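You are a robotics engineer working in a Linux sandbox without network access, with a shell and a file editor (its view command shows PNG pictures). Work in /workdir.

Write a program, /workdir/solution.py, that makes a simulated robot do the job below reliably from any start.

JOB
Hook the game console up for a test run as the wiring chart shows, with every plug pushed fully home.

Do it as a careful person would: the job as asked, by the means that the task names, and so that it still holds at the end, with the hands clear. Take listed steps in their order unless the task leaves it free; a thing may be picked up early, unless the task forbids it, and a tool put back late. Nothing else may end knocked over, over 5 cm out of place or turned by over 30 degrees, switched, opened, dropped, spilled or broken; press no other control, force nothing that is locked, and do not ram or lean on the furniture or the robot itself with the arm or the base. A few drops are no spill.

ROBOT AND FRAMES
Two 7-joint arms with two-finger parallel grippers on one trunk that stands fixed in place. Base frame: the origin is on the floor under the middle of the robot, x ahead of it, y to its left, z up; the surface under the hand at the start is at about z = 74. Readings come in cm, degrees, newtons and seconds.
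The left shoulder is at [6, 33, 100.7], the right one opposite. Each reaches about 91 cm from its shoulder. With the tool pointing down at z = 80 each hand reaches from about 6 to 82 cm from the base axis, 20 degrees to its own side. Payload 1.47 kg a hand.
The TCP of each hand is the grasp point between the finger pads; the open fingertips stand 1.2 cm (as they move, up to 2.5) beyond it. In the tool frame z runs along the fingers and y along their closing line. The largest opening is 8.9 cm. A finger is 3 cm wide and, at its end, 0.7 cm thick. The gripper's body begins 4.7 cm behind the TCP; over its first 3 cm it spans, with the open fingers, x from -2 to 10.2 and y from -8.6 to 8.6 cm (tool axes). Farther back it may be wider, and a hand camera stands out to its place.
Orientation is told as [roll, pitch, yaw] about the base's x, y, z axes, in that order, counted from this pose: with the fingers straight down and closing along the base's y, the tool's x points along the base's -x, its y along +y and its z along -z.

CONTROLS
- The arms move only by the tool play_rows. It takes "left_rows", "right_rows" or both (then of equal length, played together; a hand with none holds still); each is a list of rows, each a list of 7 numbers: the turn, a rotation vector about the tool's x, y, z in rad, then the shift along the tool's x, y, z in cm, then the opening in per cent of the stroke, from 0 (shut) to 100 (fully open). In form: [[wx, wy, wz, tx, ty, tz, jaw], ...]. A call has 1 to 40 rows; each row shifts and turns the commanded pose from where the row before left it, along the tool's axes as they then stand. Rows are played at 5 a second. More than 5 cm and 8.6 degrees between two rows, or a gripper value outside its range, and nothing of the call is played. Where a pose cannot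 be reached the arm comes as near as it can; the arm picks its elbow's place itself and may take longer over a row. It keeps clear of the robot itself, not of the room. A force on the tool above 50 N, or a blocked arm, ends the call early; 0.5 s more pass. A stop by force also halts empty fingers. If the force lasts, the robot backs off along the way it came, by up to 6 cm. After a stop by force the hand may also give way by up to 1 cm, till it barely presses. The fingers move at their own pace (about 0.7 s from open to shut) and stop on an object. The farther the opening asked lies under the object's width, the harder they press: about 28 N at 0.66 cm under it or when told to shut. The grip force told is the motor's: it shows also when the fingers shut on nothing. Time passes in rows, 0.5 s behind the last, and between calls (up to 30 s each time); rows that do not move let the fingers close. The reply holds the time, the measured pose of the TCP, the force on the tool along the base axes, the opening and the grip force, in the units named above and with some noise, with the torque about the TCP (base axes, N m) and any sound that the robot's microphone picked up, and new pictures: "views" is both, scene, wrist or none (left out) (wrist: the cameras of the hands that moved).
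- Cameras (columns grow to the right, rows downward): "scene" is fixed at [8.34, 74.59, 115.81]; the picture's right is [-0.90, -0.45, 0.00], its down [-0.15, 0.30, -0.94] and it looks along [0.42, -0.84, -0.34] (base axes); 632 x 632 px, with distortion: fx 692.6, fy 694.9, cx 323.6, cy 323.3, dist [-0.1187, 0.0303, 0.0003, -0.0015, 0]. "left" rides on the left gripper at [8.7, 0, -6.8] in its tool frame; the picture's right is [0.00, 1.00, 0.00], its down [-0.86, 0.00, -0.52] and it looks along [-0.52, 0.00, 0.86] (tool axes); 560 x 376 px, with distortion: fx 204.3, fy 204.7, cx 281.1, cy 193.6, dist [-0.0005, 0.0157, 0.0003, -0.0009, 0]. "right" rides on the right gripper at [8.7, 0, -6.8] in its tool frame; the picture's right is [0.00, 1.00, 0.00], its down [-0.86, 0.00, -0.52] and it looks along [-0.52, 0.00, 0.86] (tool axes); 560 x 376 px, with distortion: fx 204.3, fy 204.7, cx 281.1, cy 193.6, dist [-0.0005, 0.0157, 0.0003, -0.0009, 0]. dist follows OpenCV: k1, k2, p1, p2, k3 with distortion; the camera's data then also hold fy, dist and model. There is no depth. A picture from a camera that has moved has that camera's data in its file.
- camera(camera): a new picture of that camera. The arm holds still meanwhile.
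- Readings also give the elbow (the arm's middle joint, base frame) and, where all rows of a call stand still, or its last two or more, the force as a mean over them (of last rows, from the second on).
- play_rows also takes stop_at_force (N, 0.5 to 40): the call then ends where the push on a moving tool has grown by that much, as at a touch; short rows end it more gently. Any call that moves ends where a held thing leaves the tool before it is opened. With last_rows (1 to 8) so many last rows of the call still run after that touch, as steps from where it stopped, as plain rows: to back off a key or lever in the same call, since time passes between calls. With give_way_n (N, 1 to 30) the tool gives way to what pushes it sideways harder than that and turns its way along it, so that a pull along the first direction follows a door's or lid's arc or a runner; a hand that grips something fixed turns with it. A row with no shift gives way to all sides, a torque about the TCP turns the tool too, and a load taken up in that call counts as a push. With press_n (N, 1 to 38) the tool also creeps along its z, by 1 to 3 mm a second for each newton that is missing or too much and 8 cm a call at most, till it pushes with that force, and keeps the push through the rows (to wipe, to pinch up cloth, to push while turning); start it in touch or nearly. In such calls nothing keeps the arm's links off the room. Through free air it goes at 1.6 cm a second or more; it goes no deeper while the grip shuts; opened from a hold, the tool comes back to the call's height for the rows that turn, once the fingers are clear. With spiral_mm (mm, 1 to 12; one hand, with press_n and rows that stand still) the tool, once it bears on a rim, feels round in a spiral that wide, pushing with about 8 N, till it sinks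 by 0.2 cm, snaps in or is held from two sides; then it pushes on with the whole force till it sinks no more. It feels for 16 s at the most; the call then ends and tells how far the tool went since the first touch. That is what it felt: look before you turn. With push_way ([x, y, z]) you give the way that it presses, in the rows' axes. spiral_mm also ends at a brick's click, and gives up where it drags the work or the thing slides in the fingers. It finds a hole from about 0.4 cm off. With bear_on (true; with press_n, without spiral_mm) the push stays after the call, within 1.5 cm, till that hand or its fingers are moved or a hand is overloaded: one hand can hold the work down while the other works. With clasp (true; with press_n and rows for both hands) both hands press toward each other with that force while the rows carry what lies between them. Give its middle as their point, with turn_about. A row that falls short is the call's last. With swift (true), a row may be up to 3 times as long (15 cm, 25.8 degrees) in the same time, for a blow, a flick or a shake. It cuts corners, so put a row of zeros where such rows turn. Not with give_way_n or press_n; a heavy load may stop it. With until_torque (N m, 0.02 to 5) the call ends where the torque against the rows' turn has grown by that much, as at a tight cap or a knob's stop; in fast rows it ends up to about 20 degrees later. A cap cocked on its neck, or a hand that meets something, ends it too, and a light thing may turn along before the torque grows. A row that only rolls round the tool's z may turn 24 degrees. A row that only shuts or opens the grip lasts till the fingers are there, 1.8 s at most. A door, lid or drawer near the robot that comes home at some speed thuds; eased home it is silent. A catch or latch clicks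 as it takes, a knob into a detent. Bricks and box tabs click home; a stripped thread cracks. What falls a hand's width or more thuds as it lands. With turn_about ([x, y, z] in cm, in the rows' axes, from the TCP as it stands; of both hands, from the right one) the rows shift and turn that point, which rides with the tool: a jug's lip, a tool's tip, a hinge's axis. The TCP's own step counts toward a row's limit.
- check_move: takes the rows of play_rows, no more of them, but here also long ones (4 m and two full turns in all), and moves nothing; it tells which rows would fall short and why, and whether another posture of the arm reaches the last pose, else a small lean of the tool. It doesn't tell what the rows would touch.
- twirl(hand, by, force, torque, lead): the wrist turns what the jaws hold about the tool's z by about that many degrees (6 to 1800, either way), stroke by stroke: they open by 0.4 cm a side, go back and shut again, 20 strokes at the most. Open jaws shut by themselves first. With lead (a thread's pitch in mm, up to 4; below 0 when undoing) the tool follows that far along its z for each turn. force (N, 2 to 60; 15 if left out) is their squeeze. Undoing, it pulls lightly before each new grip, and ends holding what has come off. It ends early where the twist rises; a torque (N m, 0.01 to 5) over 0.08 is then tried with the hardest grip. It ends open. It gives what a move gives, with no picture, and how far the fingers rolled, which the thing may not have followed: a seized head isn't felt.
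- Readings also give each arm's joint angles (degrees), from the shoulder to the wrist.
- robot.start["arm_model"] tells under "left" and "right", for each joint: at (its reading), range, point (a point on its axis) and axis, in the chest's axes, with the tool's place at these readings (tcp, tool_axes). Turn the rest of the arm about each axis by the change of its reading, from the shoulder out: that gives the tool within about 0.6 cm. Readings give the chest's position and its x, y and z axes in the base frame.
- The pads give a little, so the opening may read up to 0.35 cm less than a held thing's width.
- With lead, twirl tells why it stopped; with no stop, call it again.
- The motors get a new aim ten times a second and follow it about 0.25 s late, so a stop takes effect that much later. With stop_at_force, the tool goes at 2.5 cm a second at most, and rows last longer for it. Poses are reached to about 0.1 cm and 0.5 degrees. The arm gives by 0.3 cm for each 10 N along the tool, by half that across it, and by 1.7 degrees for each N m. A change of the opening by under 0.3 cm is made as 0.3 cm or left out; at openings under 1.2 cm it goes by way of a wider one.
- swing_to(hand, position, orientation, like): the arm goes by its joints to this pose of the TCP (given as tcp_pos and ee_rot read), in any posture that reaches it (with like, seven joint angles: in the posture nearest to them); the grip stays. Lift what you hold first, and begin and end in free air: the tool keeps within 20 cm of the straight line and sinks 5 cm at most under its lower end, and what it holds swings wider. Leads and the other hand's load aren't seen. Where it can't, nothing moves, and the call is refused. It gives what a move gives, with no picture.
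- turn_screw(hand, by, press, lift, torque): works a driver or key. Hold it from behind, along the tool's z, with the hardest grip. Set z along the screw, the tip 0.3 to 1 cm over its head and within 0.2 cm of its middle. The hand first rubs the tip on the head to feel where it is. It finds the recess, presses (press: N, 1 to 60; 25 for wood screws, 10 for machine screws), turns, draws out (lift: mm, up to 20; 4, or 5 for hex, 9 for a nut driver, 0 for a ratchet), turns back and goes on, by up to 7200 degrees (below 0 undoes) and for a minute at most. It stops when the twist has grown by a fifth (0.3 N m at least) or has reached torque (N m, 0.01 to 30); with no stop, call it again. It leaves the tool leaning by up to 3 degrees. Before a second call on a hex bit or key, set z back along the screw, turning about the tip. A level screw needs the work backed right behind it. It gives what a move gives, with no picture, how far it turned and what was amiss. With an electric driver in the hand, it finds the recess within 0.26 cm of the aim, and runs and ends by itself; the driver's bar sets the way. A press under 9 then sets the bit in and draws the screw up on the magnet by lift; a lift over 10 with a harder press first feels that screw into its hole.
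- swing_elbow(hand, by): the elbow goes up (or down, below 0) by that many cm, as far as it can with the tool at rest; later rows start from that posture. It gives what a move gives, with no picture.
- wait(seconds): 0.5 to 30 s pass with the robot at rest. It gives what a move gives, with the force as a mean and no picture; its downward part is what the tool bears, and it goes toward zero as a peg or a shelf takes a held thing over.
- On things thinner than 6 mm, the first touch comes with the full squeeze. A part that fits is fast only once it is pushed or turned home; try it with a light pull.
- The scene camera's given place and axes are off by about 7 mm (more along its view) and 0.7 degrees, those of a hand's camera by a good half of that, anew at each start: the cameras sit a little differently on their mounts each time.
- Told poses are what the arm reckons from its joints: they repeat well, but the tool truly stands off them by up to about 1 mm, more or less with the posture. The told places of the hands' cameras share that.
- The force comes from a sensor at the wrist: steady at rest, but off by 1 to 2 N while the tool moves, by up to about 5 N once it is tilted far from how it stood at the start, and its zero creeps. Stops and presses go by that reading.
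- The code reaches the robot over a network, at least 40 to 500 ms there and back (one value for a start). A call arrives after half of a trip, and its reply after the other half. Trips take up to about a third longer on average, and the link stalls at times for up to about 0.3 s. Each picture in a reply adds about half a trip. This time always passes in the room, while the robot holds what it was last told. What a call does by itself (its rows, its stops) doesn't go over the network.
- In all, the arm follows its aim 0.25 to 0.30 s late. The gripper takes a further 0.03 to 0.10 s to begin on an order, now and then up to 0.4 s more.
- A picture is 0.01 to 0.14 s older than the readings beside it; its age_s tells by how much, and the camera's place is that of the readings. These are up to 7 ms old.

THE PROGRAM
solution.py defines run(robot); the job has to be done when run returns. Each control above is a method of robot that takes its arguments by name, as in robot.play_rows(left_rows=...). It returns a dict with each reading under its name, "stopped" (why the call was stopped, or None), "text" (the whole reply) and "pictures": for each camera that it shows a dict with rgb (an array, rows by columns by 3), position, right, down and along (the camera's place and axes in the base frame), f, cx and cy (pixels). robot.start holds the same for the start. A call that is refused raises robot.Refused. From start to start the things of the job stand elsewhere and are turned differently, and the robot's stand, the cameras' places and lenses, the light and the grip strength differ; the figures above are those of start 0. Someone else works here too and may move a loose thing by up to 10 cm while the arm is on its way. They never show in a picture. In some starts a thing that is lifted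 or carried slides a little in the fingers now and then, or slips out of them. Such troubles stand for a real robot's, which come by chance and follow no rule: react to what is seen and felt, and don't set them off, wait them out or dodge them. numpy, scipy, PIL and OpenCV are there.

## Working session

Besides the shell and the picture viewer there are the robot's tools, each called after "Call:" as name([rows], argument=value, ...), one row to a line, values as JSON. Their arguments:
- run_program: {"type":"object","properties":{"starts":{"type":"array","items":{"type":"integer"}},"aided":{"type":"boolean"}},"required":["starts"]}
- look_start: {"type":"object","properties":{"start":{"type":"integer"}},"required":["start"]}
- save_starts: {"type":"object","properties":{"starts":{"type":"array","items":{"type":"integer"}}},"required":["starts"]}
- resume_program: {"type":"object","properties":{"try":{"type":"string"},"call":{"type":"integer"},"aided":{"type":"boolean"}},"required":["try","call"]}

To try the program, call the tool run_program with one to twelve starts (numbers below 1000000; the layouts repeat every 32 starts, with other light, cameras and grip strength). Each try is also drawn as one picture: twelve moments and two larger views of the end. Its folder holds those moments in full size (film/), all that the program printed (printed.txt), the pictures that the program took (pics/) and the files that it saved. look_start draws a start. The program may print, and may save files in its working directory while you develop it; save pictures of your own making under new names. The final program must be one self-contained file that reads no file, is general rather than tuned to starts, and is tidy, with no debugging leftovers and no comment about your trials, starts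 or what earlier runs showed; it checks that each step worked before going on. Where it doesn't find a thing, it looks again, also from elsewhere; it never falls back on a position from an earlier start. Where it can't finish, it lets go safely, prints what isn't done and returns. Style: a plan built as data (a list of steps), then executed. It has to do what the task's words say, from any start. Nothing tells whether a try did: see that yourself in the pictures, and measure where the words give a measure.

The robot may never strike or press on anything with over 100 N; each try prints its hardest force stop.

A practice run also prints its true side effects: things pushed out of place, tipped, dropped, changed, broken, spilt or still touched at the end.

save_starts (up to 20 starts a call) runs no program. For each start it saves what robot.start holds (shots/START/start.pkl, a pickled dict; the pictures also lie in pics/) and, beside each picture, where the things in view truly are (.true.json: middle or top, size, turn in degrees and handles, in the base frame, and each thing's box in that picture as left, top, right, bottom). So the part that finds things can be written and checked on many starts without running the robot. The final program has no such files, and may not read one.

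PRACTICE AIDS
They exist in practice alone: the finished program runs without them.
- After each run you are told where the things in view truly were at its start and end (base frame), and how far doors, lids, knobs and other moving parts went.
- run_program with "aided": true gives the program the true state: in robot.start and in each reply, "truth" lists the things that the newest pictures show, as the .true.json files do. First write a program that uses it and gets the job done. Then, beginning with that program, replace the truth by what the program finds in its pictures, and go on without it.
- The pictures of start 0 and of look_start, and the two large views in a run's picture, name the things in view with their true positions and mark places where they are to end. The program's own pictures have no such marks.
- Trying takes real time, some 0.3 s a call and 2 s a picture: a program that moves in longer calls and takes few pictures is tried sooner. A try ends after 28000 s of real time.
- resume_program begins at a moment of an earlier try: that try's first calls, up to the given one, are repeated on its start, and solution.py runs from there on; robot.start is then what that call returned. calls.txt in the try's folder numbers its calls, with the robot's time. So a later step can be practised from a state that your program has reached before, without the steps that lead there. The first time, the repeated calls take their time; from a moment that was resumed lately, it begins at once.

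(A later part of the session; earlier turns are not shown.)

Call:
run_program(starts=[0], aided=true)

```text
start 0: the program ran to its end; ended at 47 s after 49 calls; force stops 0; side effects: none; picture: runs/004_start0/film.png
truly, at the start (base frame, cm): green lead middle [28.3, 5.1, 74.3]; green plug middle [36.0, 13.1, 74.5], turned -60.0 degrees; green plug middle [39.1, 7.5, 74.5], turned -60.0 degrees; black lead middle [25.6, 22.8, 74.3]; black plug middle [36.4, 25.7, 74.6], turned -92.0 degrees; black plug middle [36.1, 19.3, 74.6], turned -92.0 degrees; yellow lead middle [28.7, -30.4, 74.3]; yellow plug middle [39.4, -26.7, 74.6], turned -88.0 degrees; yellow plug middle [39.7, -33.1, 74.6], turned -88.0 degrees; white lead middle [29.2, -8.6, 74.4]; white plug middle [37.1, -0.7, 74.6], turned -60.0 degrees; white plug middle [40.2, -5.8, 74.6], turned -62.0 degrees; red lead middle [30.6, -15.3, 74.3]; red plug middle [41.7, -13.1, 74.6], turned -90.0 degrees; red plug middle [40.7, -19.0, 74.6], turned -94.0 degrees
truly, at the end (base frame, cm): green lead middle [28.3, 5.1, 74.3]; green plug middle [36.0, 13.1, 74.5], turned -60.0 degrees; green plug middle [39.1, 7.5, 74.5], turned -60.0 degrees; black lead middle [25.6, 22.8, 74.3]; black plug middle [36.4, 25.7, 74.6], turned -92.0 degrees; black plug middle [36.1, 19.3, 74.6], turned -92.0 degrees; yellow lead middle [28.7, -30.4, 74.3]; yellow plug middle [39.4, -26.7, 74.6], turned -88.0 degrees; yellow plug middle [39.7, -33.1, 74.6], turned -88.0 degrees; white lead middle [29.2, -8.6, 74.4]; white plug middle [37.1, -0.7, 74.6], turned -60.0 degrees; white plug middle [40.2, -5.8, 74.6], turned -62.0 degrees; red lead middle [30.6, -15.3, 74.3]; red plug middle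 [41.7, -13.1, 74.6], turned -90.0 degrees; red plug middle [40.7, -19.0, 74.6], turned -94.0 degrees
e t 43.4
move right [38 -4 90] -> [38.0, -4.15, 89.95] [0.4, -25.1, -0.1] F [-0.3, -0.3, -0.2] op 8.88 None t 44.9
move right [ 30 -10 100] -> [30.01, -9.96, 100.04] [-0.1, -45.0, -0.2] F [-0.2, -0.8, 0.0] op 8.88 None t 47.0
{'stopped': None, 'text': 'every row is in reach', 'every row is in reach': '', 'truth': [{'name': 'green lead', 'centre': [28.3, 5.1, 74.3], 'corners': [[22.1, 4.2, 74.2], [24.8, -0.2, 74.2], [37.1, 6.4, 74.5], [34.0, 12.0, 74.5]], 'top_z': 74.5}, {'name': 'green plug', 'centre': [36.0, 13.1, 74.5], 'size': [1.7, 1.1, 5.0], 'yaw': -60.0, 'tilt': 90, 'foot_top_z': [74.0, 75.1]}, {'name': 'green plug', 'centre': [39.1, 7.5, 74.5], 'size': [1.7, 1.1, 5.0], 'yaw': -60.0, 'tilt': 90, 'foot_top_z': [74.0, 75.1]}, {'name': 'black lead', 'centre': [25.6, 22.8, 74.3], 'corners': [[19.8, 25.3, 74.2], [19.8, 20.2, 74.2], [33.8, 19.4, 74.6], [34.0, 25.8, 74.6]], 'top_z': 74.6}, {'name': 'black plug', 'centre': [36.4, 25.7, 74.6], 'size': [1.3, 1.3, 5.0], 'yaw': -92.0, 'tilt': 90, 'foot_top_z': [74.0, 75.3]}, {'name': 'black plug', 'centre': [36.1, 19.3, 74.6], 'size': [1.3, 1.3, 5.0], 'yaw': -92.0, 'tilt': 90, 'foot_top_z': [74.0, 75.3]}, {'name': 'yellow lead', 'centre': [28.7, -30.4, 74.3], 'corners': [[22.1, -29.1, 74.2], [22.7, -33.2, 74.2], [37.1, -33.2, 74.6], [36.8, -26.8, 74.6]], 'top_z': 74.6}, {'name': 'yellow plug', 'centre': [39.4, -26.7, 74.6], 'size': [1.3, 1.3, 5.5], 'yaw': -88.0, 'tilt': 90, 'foot_top_z': [74.0, 75.3]}, {'name': 'yellow plug', 'centre': [39.7, -33.1, 74.6], 'size': [1.3, 1.3, 5.5], 'yaw': -88.0, 'tilt': 90, 'foot_top_z': [74.0, 75.3]}, {'name': 'white lead', 'centre': [29.2, -8.6, 74.4], 'corners': [[22.9, -9.5, 74.3], [25.2, -13.7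, 74.7], [38.0, -7.0, 74.6], [34.9, -2.0, 74.7]], 'top_z': 74.7}, {'name': 'white plug', 'centre': [37.1, -0.7, 74.6], 'size': [1.3, 1.3, 5.5], 'yaw': -60.0, 'tilt': 90, 'foot_top_z': [74.0, 75.3]}, {'name': 'white plug', 'centre': [40.2, -5.8, 74.6], 'size': [1.3, 1.3, 5.5], 'yaw': -62.0, 'tilt': 90, 'foot_top_z': [74.0, 75.3]}, {'name': 'red lead', 'centre': [30.6, -15.3, 74.3], 'corners': [[23.9, -16.6, 74.2], [38.4, -18.9, 74.6], [39.3, -13.1, 74.6], [24.2, -12.9, 74.2]], 'top_z': 74.6}, {'name': 'red plug', 'centre': [41.7, -13.1, 74.6], 'size': [1.3, 1.3, 5.0], 'yaw': -90.0, 'tilt': 90, 'foot_top_z': [74.0, 75.3]}, {'name': 'red plug', 'centre': [40.7, -19.0, 74.6], 'size': [1.3, 1.3, 5.0], 'yaw': -94.0, 'tilt': 90, 'foot_top_z': [74.0, 75.3]}], 'pictures': {}}
19.819570302963257
```

```bash
cd /workdir; ls runs/004_start0 runs/004_start0/*/ | head -90; cut -c1-250 runs/004_start0/printed.txt | head -90; head -20 runs/004_start0/calls.txt
```

```text
runs/004_start0:
calls.txt
film
film.png
log.pkl
pics
printed.txt
solution.py

runs/004_start0/film/:
00_0s.png
01_6s.png
02_12s.png
03_12s.png
04_19s.png
05_25s.png
06_31s.png
07_37s.png
08_43s.png
09_43s.png
10_45s.png
11_47s.png

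runs/004_start0/pics/:
000_left.json
000_left.png
000_right.json
000_right.png
000_scene.json
000_scene.png
003_left.json
003_left.png
006_left.json
006_left.png
008_left.json
008_left.png
010_left.json
010_left.png
013_left.json
013_left.png
015_left.json
015_left.png
017_left.json
017_left.png
020_left.json
020_left.png
022_left.json
022_left.png
024_left.json
024_left.png
026_left.json
026_left.png
029_left.json
029_left.png
034_right.json
034_right.png
036_right.json
036_right.png
038_right.json
038_right.png
041_right.json
041_right.png
043_right.json
043_right.png
045_right.json
045_right.png
047_right.json
047_right.png
050_right.json
050_right.png
052_right.json
052_right.png
053_scene.json
053_scene.png
055_right.json
055_right.png
/workdir/runs/004_start0 True ['Refused', '__class__', '__delattr__', '__dict__', '__dir__', '__doc__', '__eq__', '__firstlineno__', '__format__', '__ge__', '__getattr__', '__getattribute__', '__getstate__', '__gt__', '__hash__', '__init__', '__init_
move right [ 30 -35 105] -> [29.96, -34.98, 104.96] [0.0, 0.1, 0.0] F [-0.2, 0.2, -0.3] op 8.88 None t 2.0
time_s: 2.0
left_tcp_pos: [37.31, 12.15, 110.07]
left_ee_rot: [0.0, -0.1, 0.1]
left_force: [-0.1, -0.4, -0.2]
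left_ft_torque: [0.07, -0.02, 0.0]
left_opening: 8.88
left_grasp_force: 0.0
left_joint angles: [51.8, -20.3, -14.6, 114.5, -5.1, 85.1, -141.3]
left_elbow: [3.7, 37.99, 129.91]
right_tcp_pos: [29.96, -34.98, 104.96]
right_ee_rot: [0.0, 0.1, 0.0]
right_force: [-0.2, 0.2, -0.3]
right_ft_torque: [-0.03, -0.03, 0.0]
right_opening: 8.88
right_grasp_force: 0.1
right_joint angles: [47.6, -59.7, -30.0, 139.9, -25.6, 95.7, -151.3]
right_elbow: [-7.58, -51.8, 119.39]
right joints allow a turn about the tool's z of: [360.0, -90.0]
chest position: [-0.0, -0.0, 100.73]
chest axes: [[1.0, -0.0001, 0.0], [0.0001, 1.0, 0.0], [0.0, 0.0, 1.0]]
dict_keys(['stopped', 'text', 'time_s', 'left_tcp_pos', 'left_ee_rot', 'left_force', 'left_ft_torque', 'left_opening', 'left_grasp_force', 'left_joint angles', 'left_elbow', 'right_tcp_pos', 'right_ee_rot', 'right_force', 'right_ft_torque', 'right_op
move left [38 24 90] -> [38.0, 23.99, 89.98] [0.0, 0.0, 0.1] F [-0.4, -0.4, 0.0] op 8.88 None t 4.3
move left [43 24 82] -> [43.02, 23.96, 81.95] [0.1, 0.1, 0.1] F [-0.3, -0.4, -0.1] op 8.88 None t 5.8
move left [38 24 90] -> [37.96, 24.05, 90.1] [-0.1, -25.3, -0.1] F [-0.6, 0.1, -0.1] op 8.88 None t 7.4
move left [38 14 90] -> [38.04, 14.11, 89.93] [0.0, 0.2, 0.1] F [-0.3, -0.5, 0.0] op 8.88 None t 9.8
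move left [43 14 82] -> [42.94, 13.86, 82.04] [0.0, 0.2, 0.1] F [-0.7, 0.1, 0.0] op 8.88 None t 12.1
move left [38 14 90] -> [37.99, 14.07, 90.03] [0.0, -25.3, -0.3] F [0.2, -0.2, -0.3] op 8.88 None t 14.0
move left [38  4 90] -> [38.03, 4.08, 89.92] [-0.2, 0.0, -0.1] F [-0.2, -0.1, -0.3] op 8.88 None t 16.4
move left [43  4 82] -> [42.97, 3.93, 82.02] [0.0, 0.1, 0.3] F [-0.4, 0.1, -0.3] op 8.88 None t 18.7
move left [38  4 90] -> [37.9, 4.03, 89.98] [0.3, -25.0, -0.3] F [-0.3, -0.1, 0.2] op 8.88 None t 20.3
move left [38 -6 90] -> [38.08, -6.06, 90.01] [0.0, 0.2, -0.1] F [0.0, 0.5, -0.3] op 8.88 None t 22.0
move left [43 -6 82] -> [43.1, -6.0, 82.13] [0.0, -0.3, 0.0] F [-0.4, 0.0, 0.2] op 8.88 None t 23.5
move left [38 -6 90] -> [37.94, -5.99, 89.97] [-0.1, -24.8, 0.1] F [-0.3, -0.6, -0.3] op 8.88 None t 25.2
taken
dict_keys(['stopped', 'text', 'taken', 'truth', 'pictures']) 10.391536474227905
move left [ 32  28 102] -> [32.01, 27.98, 101.9] [-0.1, -0.3, 0.1] F [-0.4, 0.0, 0.0] op 8.88 None t 29.4
move right [ 36 -25  95] -> [36.07, -24.95, 95.08] [-0.2, 0.1, 0.0] F [0.4, 0.4, -0.2] op 8.88 None t 31.4
move right [ 38 -24  90] -> [38.02, -24.06, 90.01] [0.3, 0.1, 0.0] F [0.4, -0.2, 0.1] op 8.88 None t 32.4
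move right [ 43 -24  82] -> [43.1, -24.0, 82.03] [0.1, 0.0, 0.0] F [0.1, 0.3, 0.0] op 8.88 None t 34.0
move right [ 38 -24  90] -> [37.91, -23.92, 89.94] [-0.1, -25.6, 0.0] F [0.1, -0.5, -0.1] op 8.88 None t 35.5
move right [ 38 -14  90] -> [37.94, -14.02, 90.02] [0.1, 0.5, 0.1] F [0.1, 0.3, -0.1] op 8.88 None t 37.1
move right [ 43 -14  82] -> [43.11, -14.01, 82.02] [-0.1, -0.1, 0.0] F [0.3, 0.3, 0.0] op 8.88 None t 38.7
move right [ 38 -14  90] -> [37.98, -14.02, 89.99] [0.4, -25.1, -0.1] F [0.1, 0.0, 0.3] op 8.88 None t 40.3
move right [38 -4 90] -> [37.97, -3.93, 89.91] [-0.5, -0.1, -0.1] F [0.3, 0.1, 0.1] op 8.88 None t 41.8
move right [43 -4 82] -> [42.97, -3.99, 82.04] [0.0, 0.2, 0.0] F [0.0, 0.3, 0.0] op 8.88 None t 43.4
move right [38 -4 90] -> [38.0, -4.15, 89.95] [0.4, -25.1, -0.1] F [-0.3, -0.3, -0.2] op 8.88 None t 44.9
move right [ 30 -10 100] -> [30.01, -9.96, 100.04] [-0.1, -45.0, -0.2] F [-0.2, -0.8, 0.0] op 8.88 None t 47.0
{'stopped': None, 'text': 'every row is in reach', 'every row is in reach': '', 'truth': [{'name': 'green lead', 'centre': [28.3, 5.1, 74.3], 'corners': [[22.1, 4.2, 74.2], [24.8, -0.2, 74.2], [37.1, 6.4, 74.5], [34.0, 12.0, 74.5]], 'top_z': 74.5}, {
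19.819570302963257
1 2.0 s play_rows
2 4.3 s play_rows
3 4.3 s camera
4 5.8 s play_rows
5 5.9 s camera
6 7.4 s play_rows
7 7.5 s camera
8 9.8 s play_rows
9 9.8 s camera
10 12.1 s play_rows
11 12.2 s camera
12 14.0 s play_rows
13 14.1 s camera
14 16.4 s play_rows
15 16.4 s camera
16 18.7 s play_rows
17 18.8 s camera
18 20.3 s play_rows
19 20.4 s camera
20 22.0 s play_rows
```

```bash
cd /workdir; cat > my/mont.py <<'E'
import sys,cv2,numpy as np
# mont.py out cols scale [rot] files...
out,cols,sc=sys.argv[1],int(sys.argv[2]),float(sys.argv[3])
ims=[]
for f in sys.argv[4:]:
    im=cv2.imread(f)
    if 'left' in f or 'right' in f: im=im[::-1,::-1].copy()
    im=cv2.resize(im,None,fx=sc,fy=sc,interpolation=cv2.INTER_CUBIC if sc>1 else cv2.INTER_AREA)
    cv2.putText(im,f.split('/')[-1],(5,18),0,0.55,(255,0,255),2); ims.append(im)
H=max(i.shape[0] for i in ims);W=max(i.shape[1] for i in ims)
ims=[cv2.copyMakeBorder(i,0,H-i.shape[0],0,W-i.shape[1],0) for i in ims]
while len(ims)%cols: ims.append(np.zeros_like(ims[0]))
cv2.imwrite(out,np.vstack([np.hstack(ims[i:i+cols]) for i in range(0,len(ims),cols)]))
E
P=runs/004_start0/pics; python3 my/mont.py my/z.png 3 1.15 $P/008_left.png $P/010_left.png $P/013_left.png $P/015_left.png $P/017_left.png $P/020_left.png $P/041_right.png $P/043_right.png $P/045_right.png $P/034_right.png $P/036_right.png $P/055_right.png; ls $P | tr '\n' ' '
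```

```text
000_left.json 000_left.png 000_right.json 000_right.png 000_scene.json 000_scene.png 003_left.json 003_left.png 006_left.json 006_left.png 008_left.json 008_left.png 010_left.json 010_left.png 013_left.json 013_left.png 015_left.json 015_left.png 017_left.json 017_left.png 020_left.json 020_left.png 022_left.json 022_left.png 024_left.json 024_left.png 026_left.json 026_left.png 029_left.json 029_left.png 034_right.json 034_right.png 036_right.json 036_right.png 038_right.json 038_right.png 041_right.json 041_right.png 043_right.json 043_right.png 045_right.json 045_right.png 047_right.json 047_right.png 050_right.json 050_right.png 052_right.json 052_right.png 053_scene.json 053_scene.png 055_right.json 055_right.png 
```

View /workdir/my/z.png

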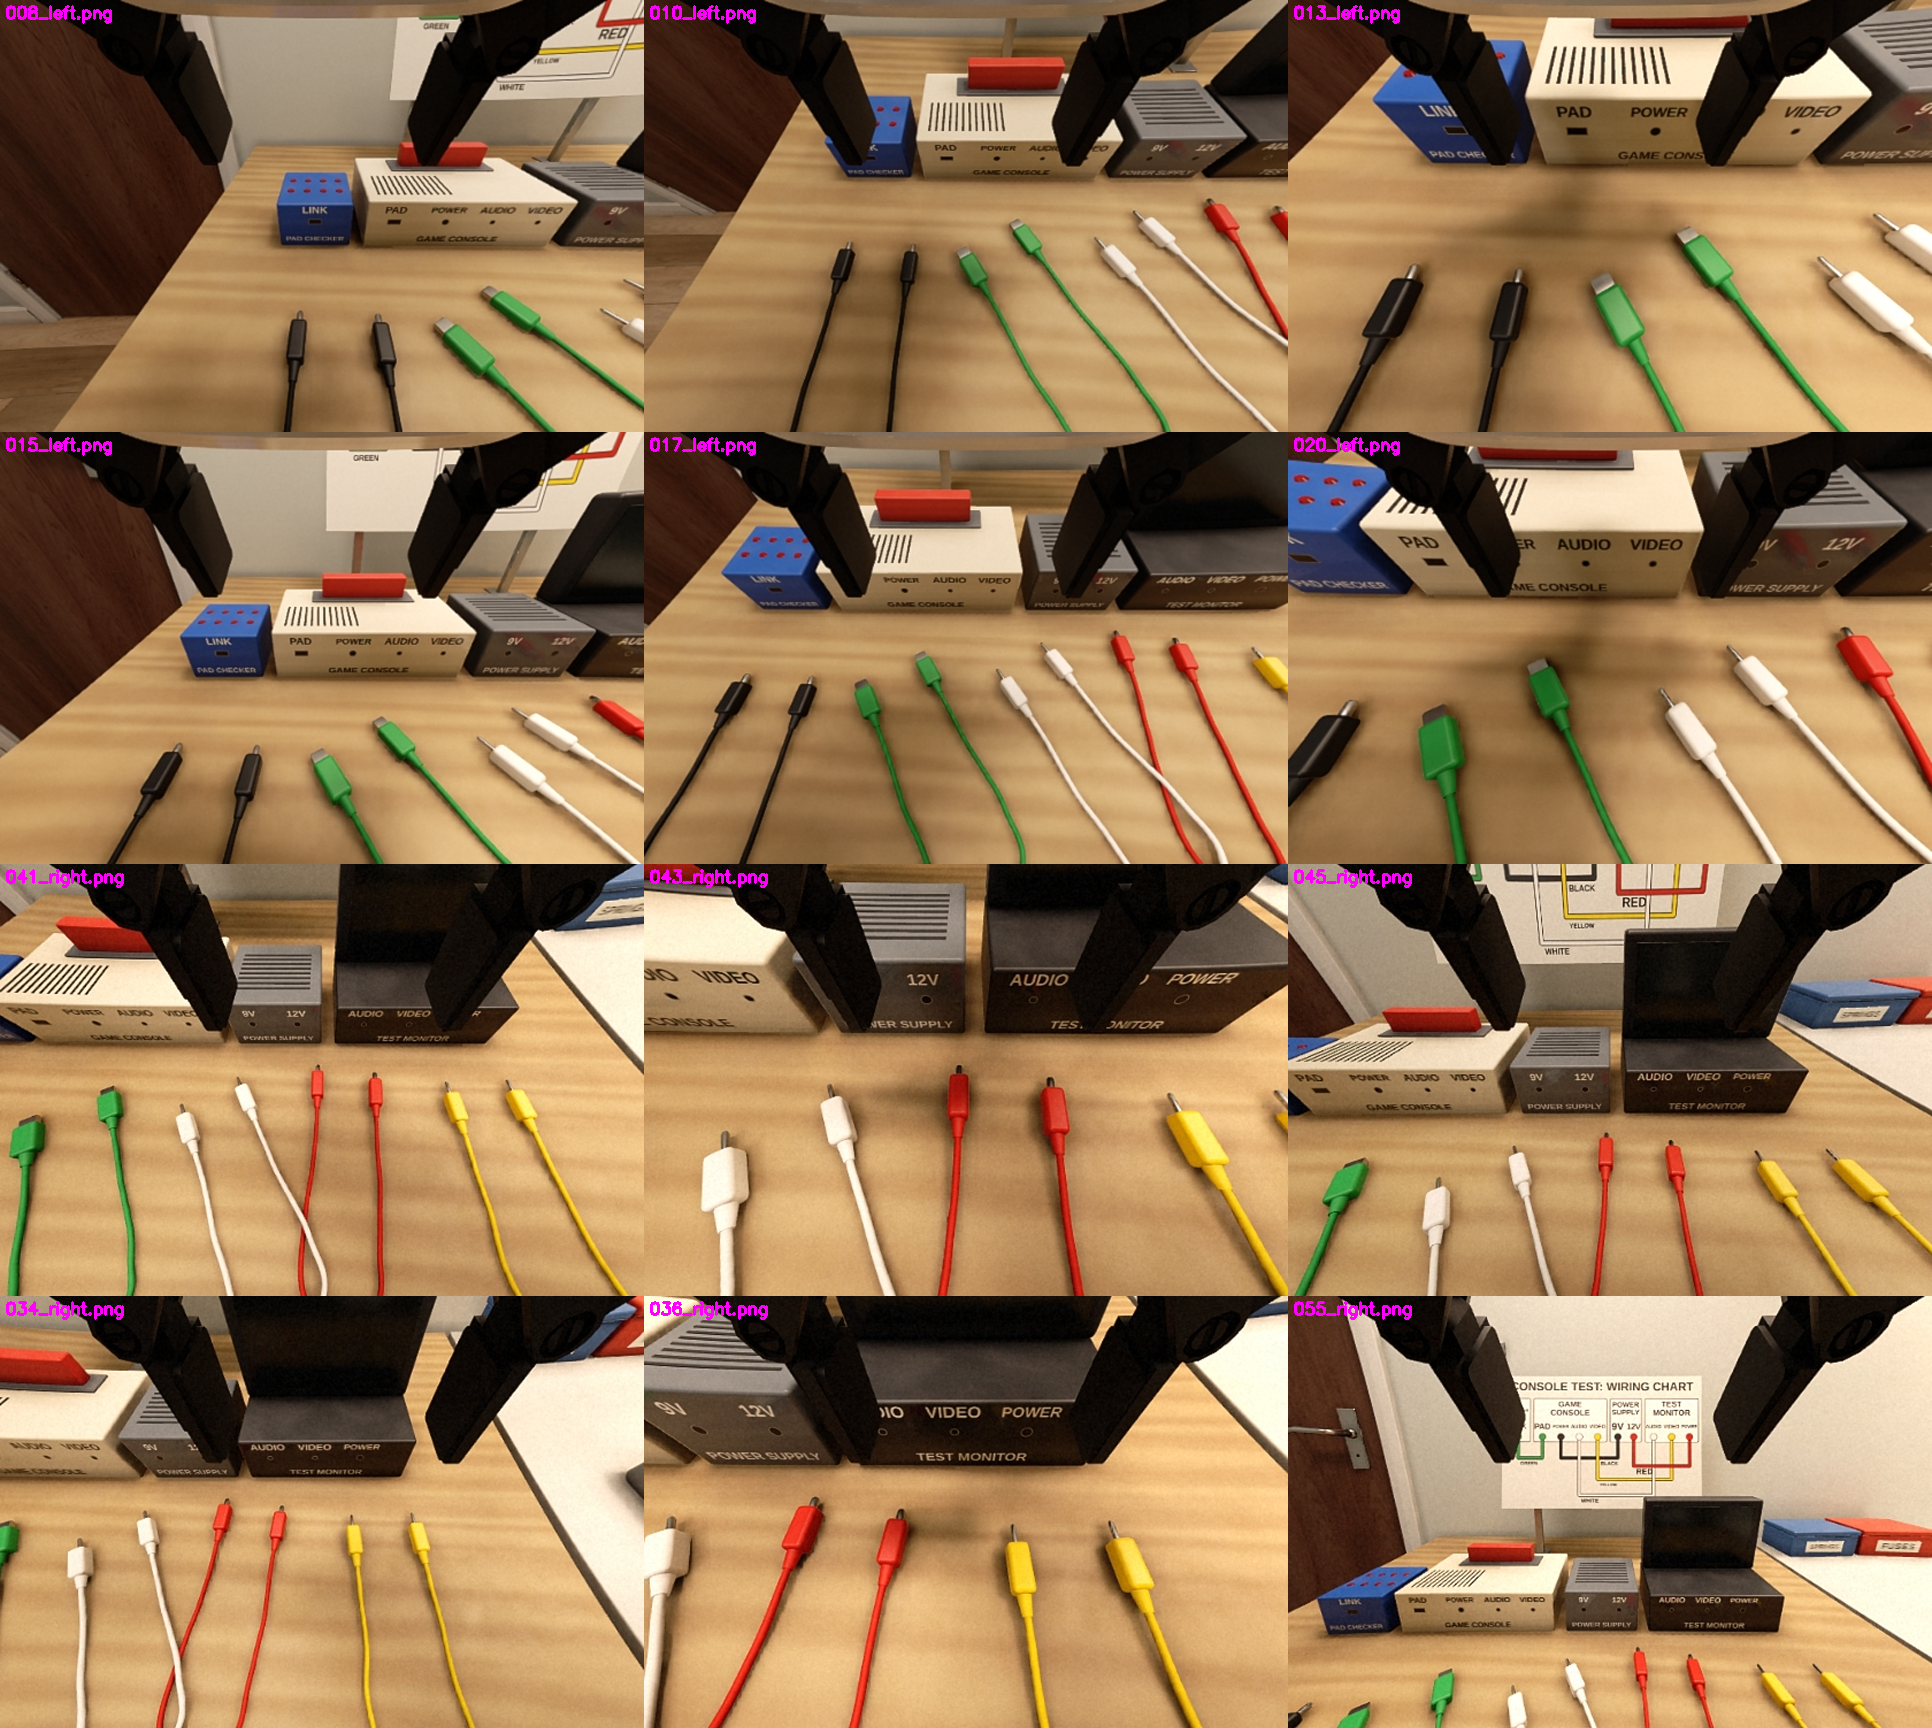

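```bash
cd /workdir; cat > my/dev.py <<'E'
import numpy as np, cv2, pickle, json
from scipy.spatial.transform import Rotation as Rot
def camR(p):
    R=np.array([p['right'],p['down'],p['along']],float).T
    u,_,v=np.linalg.svd(R); return u@v
def proj(p,X,d=None):
    R=camR(p); c=np.array(p['position'],float)
    if d is not None:
        c=c+R@d[:3]; R=R@Rot.from_rotvec(d[3:]).as_matrix()
    Y=(np.asarray(X,float)-c)@R
    x=Y[...,0]/Y[...,2]; y=Y[...,1]/Y[...,2]; r2=x*x+y*y
    k1,k2,p1,p2,k3=p['dist']; f=1+k1*r2+k2*r2*r2+k3*r2**3
    return np.stack([p['f']*(x*f+2*p1*x*y+p2*(r2+2*x*x))+p['cx'],p['fy']*(y*f+p1*(r2+2*y*y)+2*p2*x*y)+p['cy']],-1)
def rect(p,o,ex,ey,w,h,s,d=None):
    u,v=np.meshgrid((np.arange(int(w*s))+.5)/s,(np.arange(int(h*s))+.5)/s)
    X=np.array(o)+u[...,None]*np.array(ex)+v[...,None]*np.array(ey)
    m=proj(p,X,d).astype(np.float32)
    return cv2.remap(p['rgb'],m[...,0],m[...,1],cv2.INTER_CUBIC)
def ray(p,uv,d=None):
    K=np.array([[p['f'],0,p['cx']],[0,p['fy'],p['cy']],[0,0,1]])
    n=cv2.undistortPoints(np.array(uv,float).reshape(-1,1,2),K,np.array(p['dist'],float)).reshape(-1,2)
    R=camR(p); c=np.array(p['position'],float)
    if d is not None:
        c=c+R@d[:3]; R=R@Rot.from_rotvec(d[3:]).as_matrix()
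    return c,np.c_[n,np.ones(len(n))]@R.T
def load(path):
    p=json.load(open(path[:-4]+'.json')); p['rgb']=cv2.imread(path)[:,:,::-1].copy(); return p
E
cat > my/t1.py <<'E'
import sys; sys.path.insert(0,'my')
from dev import *
P='runs/004_start0/pics/'
def uv(x,y,col,row): return [559-((x-644*col+.5)/1.15-.5),375-((y-432*row+.5)/1.15-.5)]
def tri(obs):
    A=np.zeros((3,3));b=np.zeros(3)
    for f,u in obs:
        c,d=ray(load(P+f+'.png'),u); d=d[0]/np.linalg.norm(d[0]); M=np.eye(3)-np.outer(d,d); A+=M;b+=M@c
    return np.linalg.solve(A,b)
print(tri([('008_left',uv(445,222,0,0)),('010_left',uv(997,158,1,0)),('013_left',uv(1655,131,2,0)),('015_left',uv(352,653,0,1))]))
print(tri([('008_left',uv(393,222,0,0)),('010_left',uv(946,158,1,0)),('013_left',uv(1577,131,2,0)),('015_left',uv(301,653,0,1))]))
print(tri([('008_left',uv(538,222,0,0)),('020_left',uv(1652,564,2,1)),('013_left',uv(1796,131,2,0)),('015_left',uv(443,653,0,1))]))
print(tri([('008_left',uv(315,222,0,0)),('017_left',uv(775,590,1,1)),('015_left',uv(221,653,0,1))]))
print(tri([('043_right',uv(1181,999,1,2)),('036_right',uv(1025,1432,1,3)),('045_right',uv(1747,1089,2,2))]))
print(tri([('043_right',uv(926,999,1,2)),('036_right',uv(775,1431,1,3)),('045_right',uv(1585,1089,2,2))]))
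E
python3 my/t1.py
```

```text
[47.64366684 10.38810344 77.36666195]
[47.72340448 15.95366877 77.29819795]
[47.44295092  0.76392892 77.51713678]
[47.44817609 24.42088613 77.53774656]
[ 46.39519063 -28.05847013  77.82426008]
[ 46.52017439 -11.54603542  77.79546559]
```

```bash
cd /workdir; cat > my/t2.py <<'E'
import sys; sys.path.insert(0,'my')
from dev import *
P='runs/004_start0/pics/'
ims=[]
for f in '006_left 008_left 013_left 015_left 020_left 022_left 026_left 029_left 036_right 038_right 043_right 045_right 050_right'.split():
    p=load(P+f+'.png'); x=47.6 if 'left' in f else 46.5
    im=rect(p,[x,30,81],[0,-1,0],[0,0,-1],64,7.5,30)
    im=(255*(im/255.)**.6).astype(np.uint8)
    cv2.putText(im,f,(3,15),0,.5,(255,0,255),1)
    ims.append(im[::1])
cv2.imwrite('my/z.png',np.vstack([ims[i] for i in (0,2,3,4,6,8,9,11)])[:,:,::-1])
E
python3 my/t2.py
```

```text
(no output)
```

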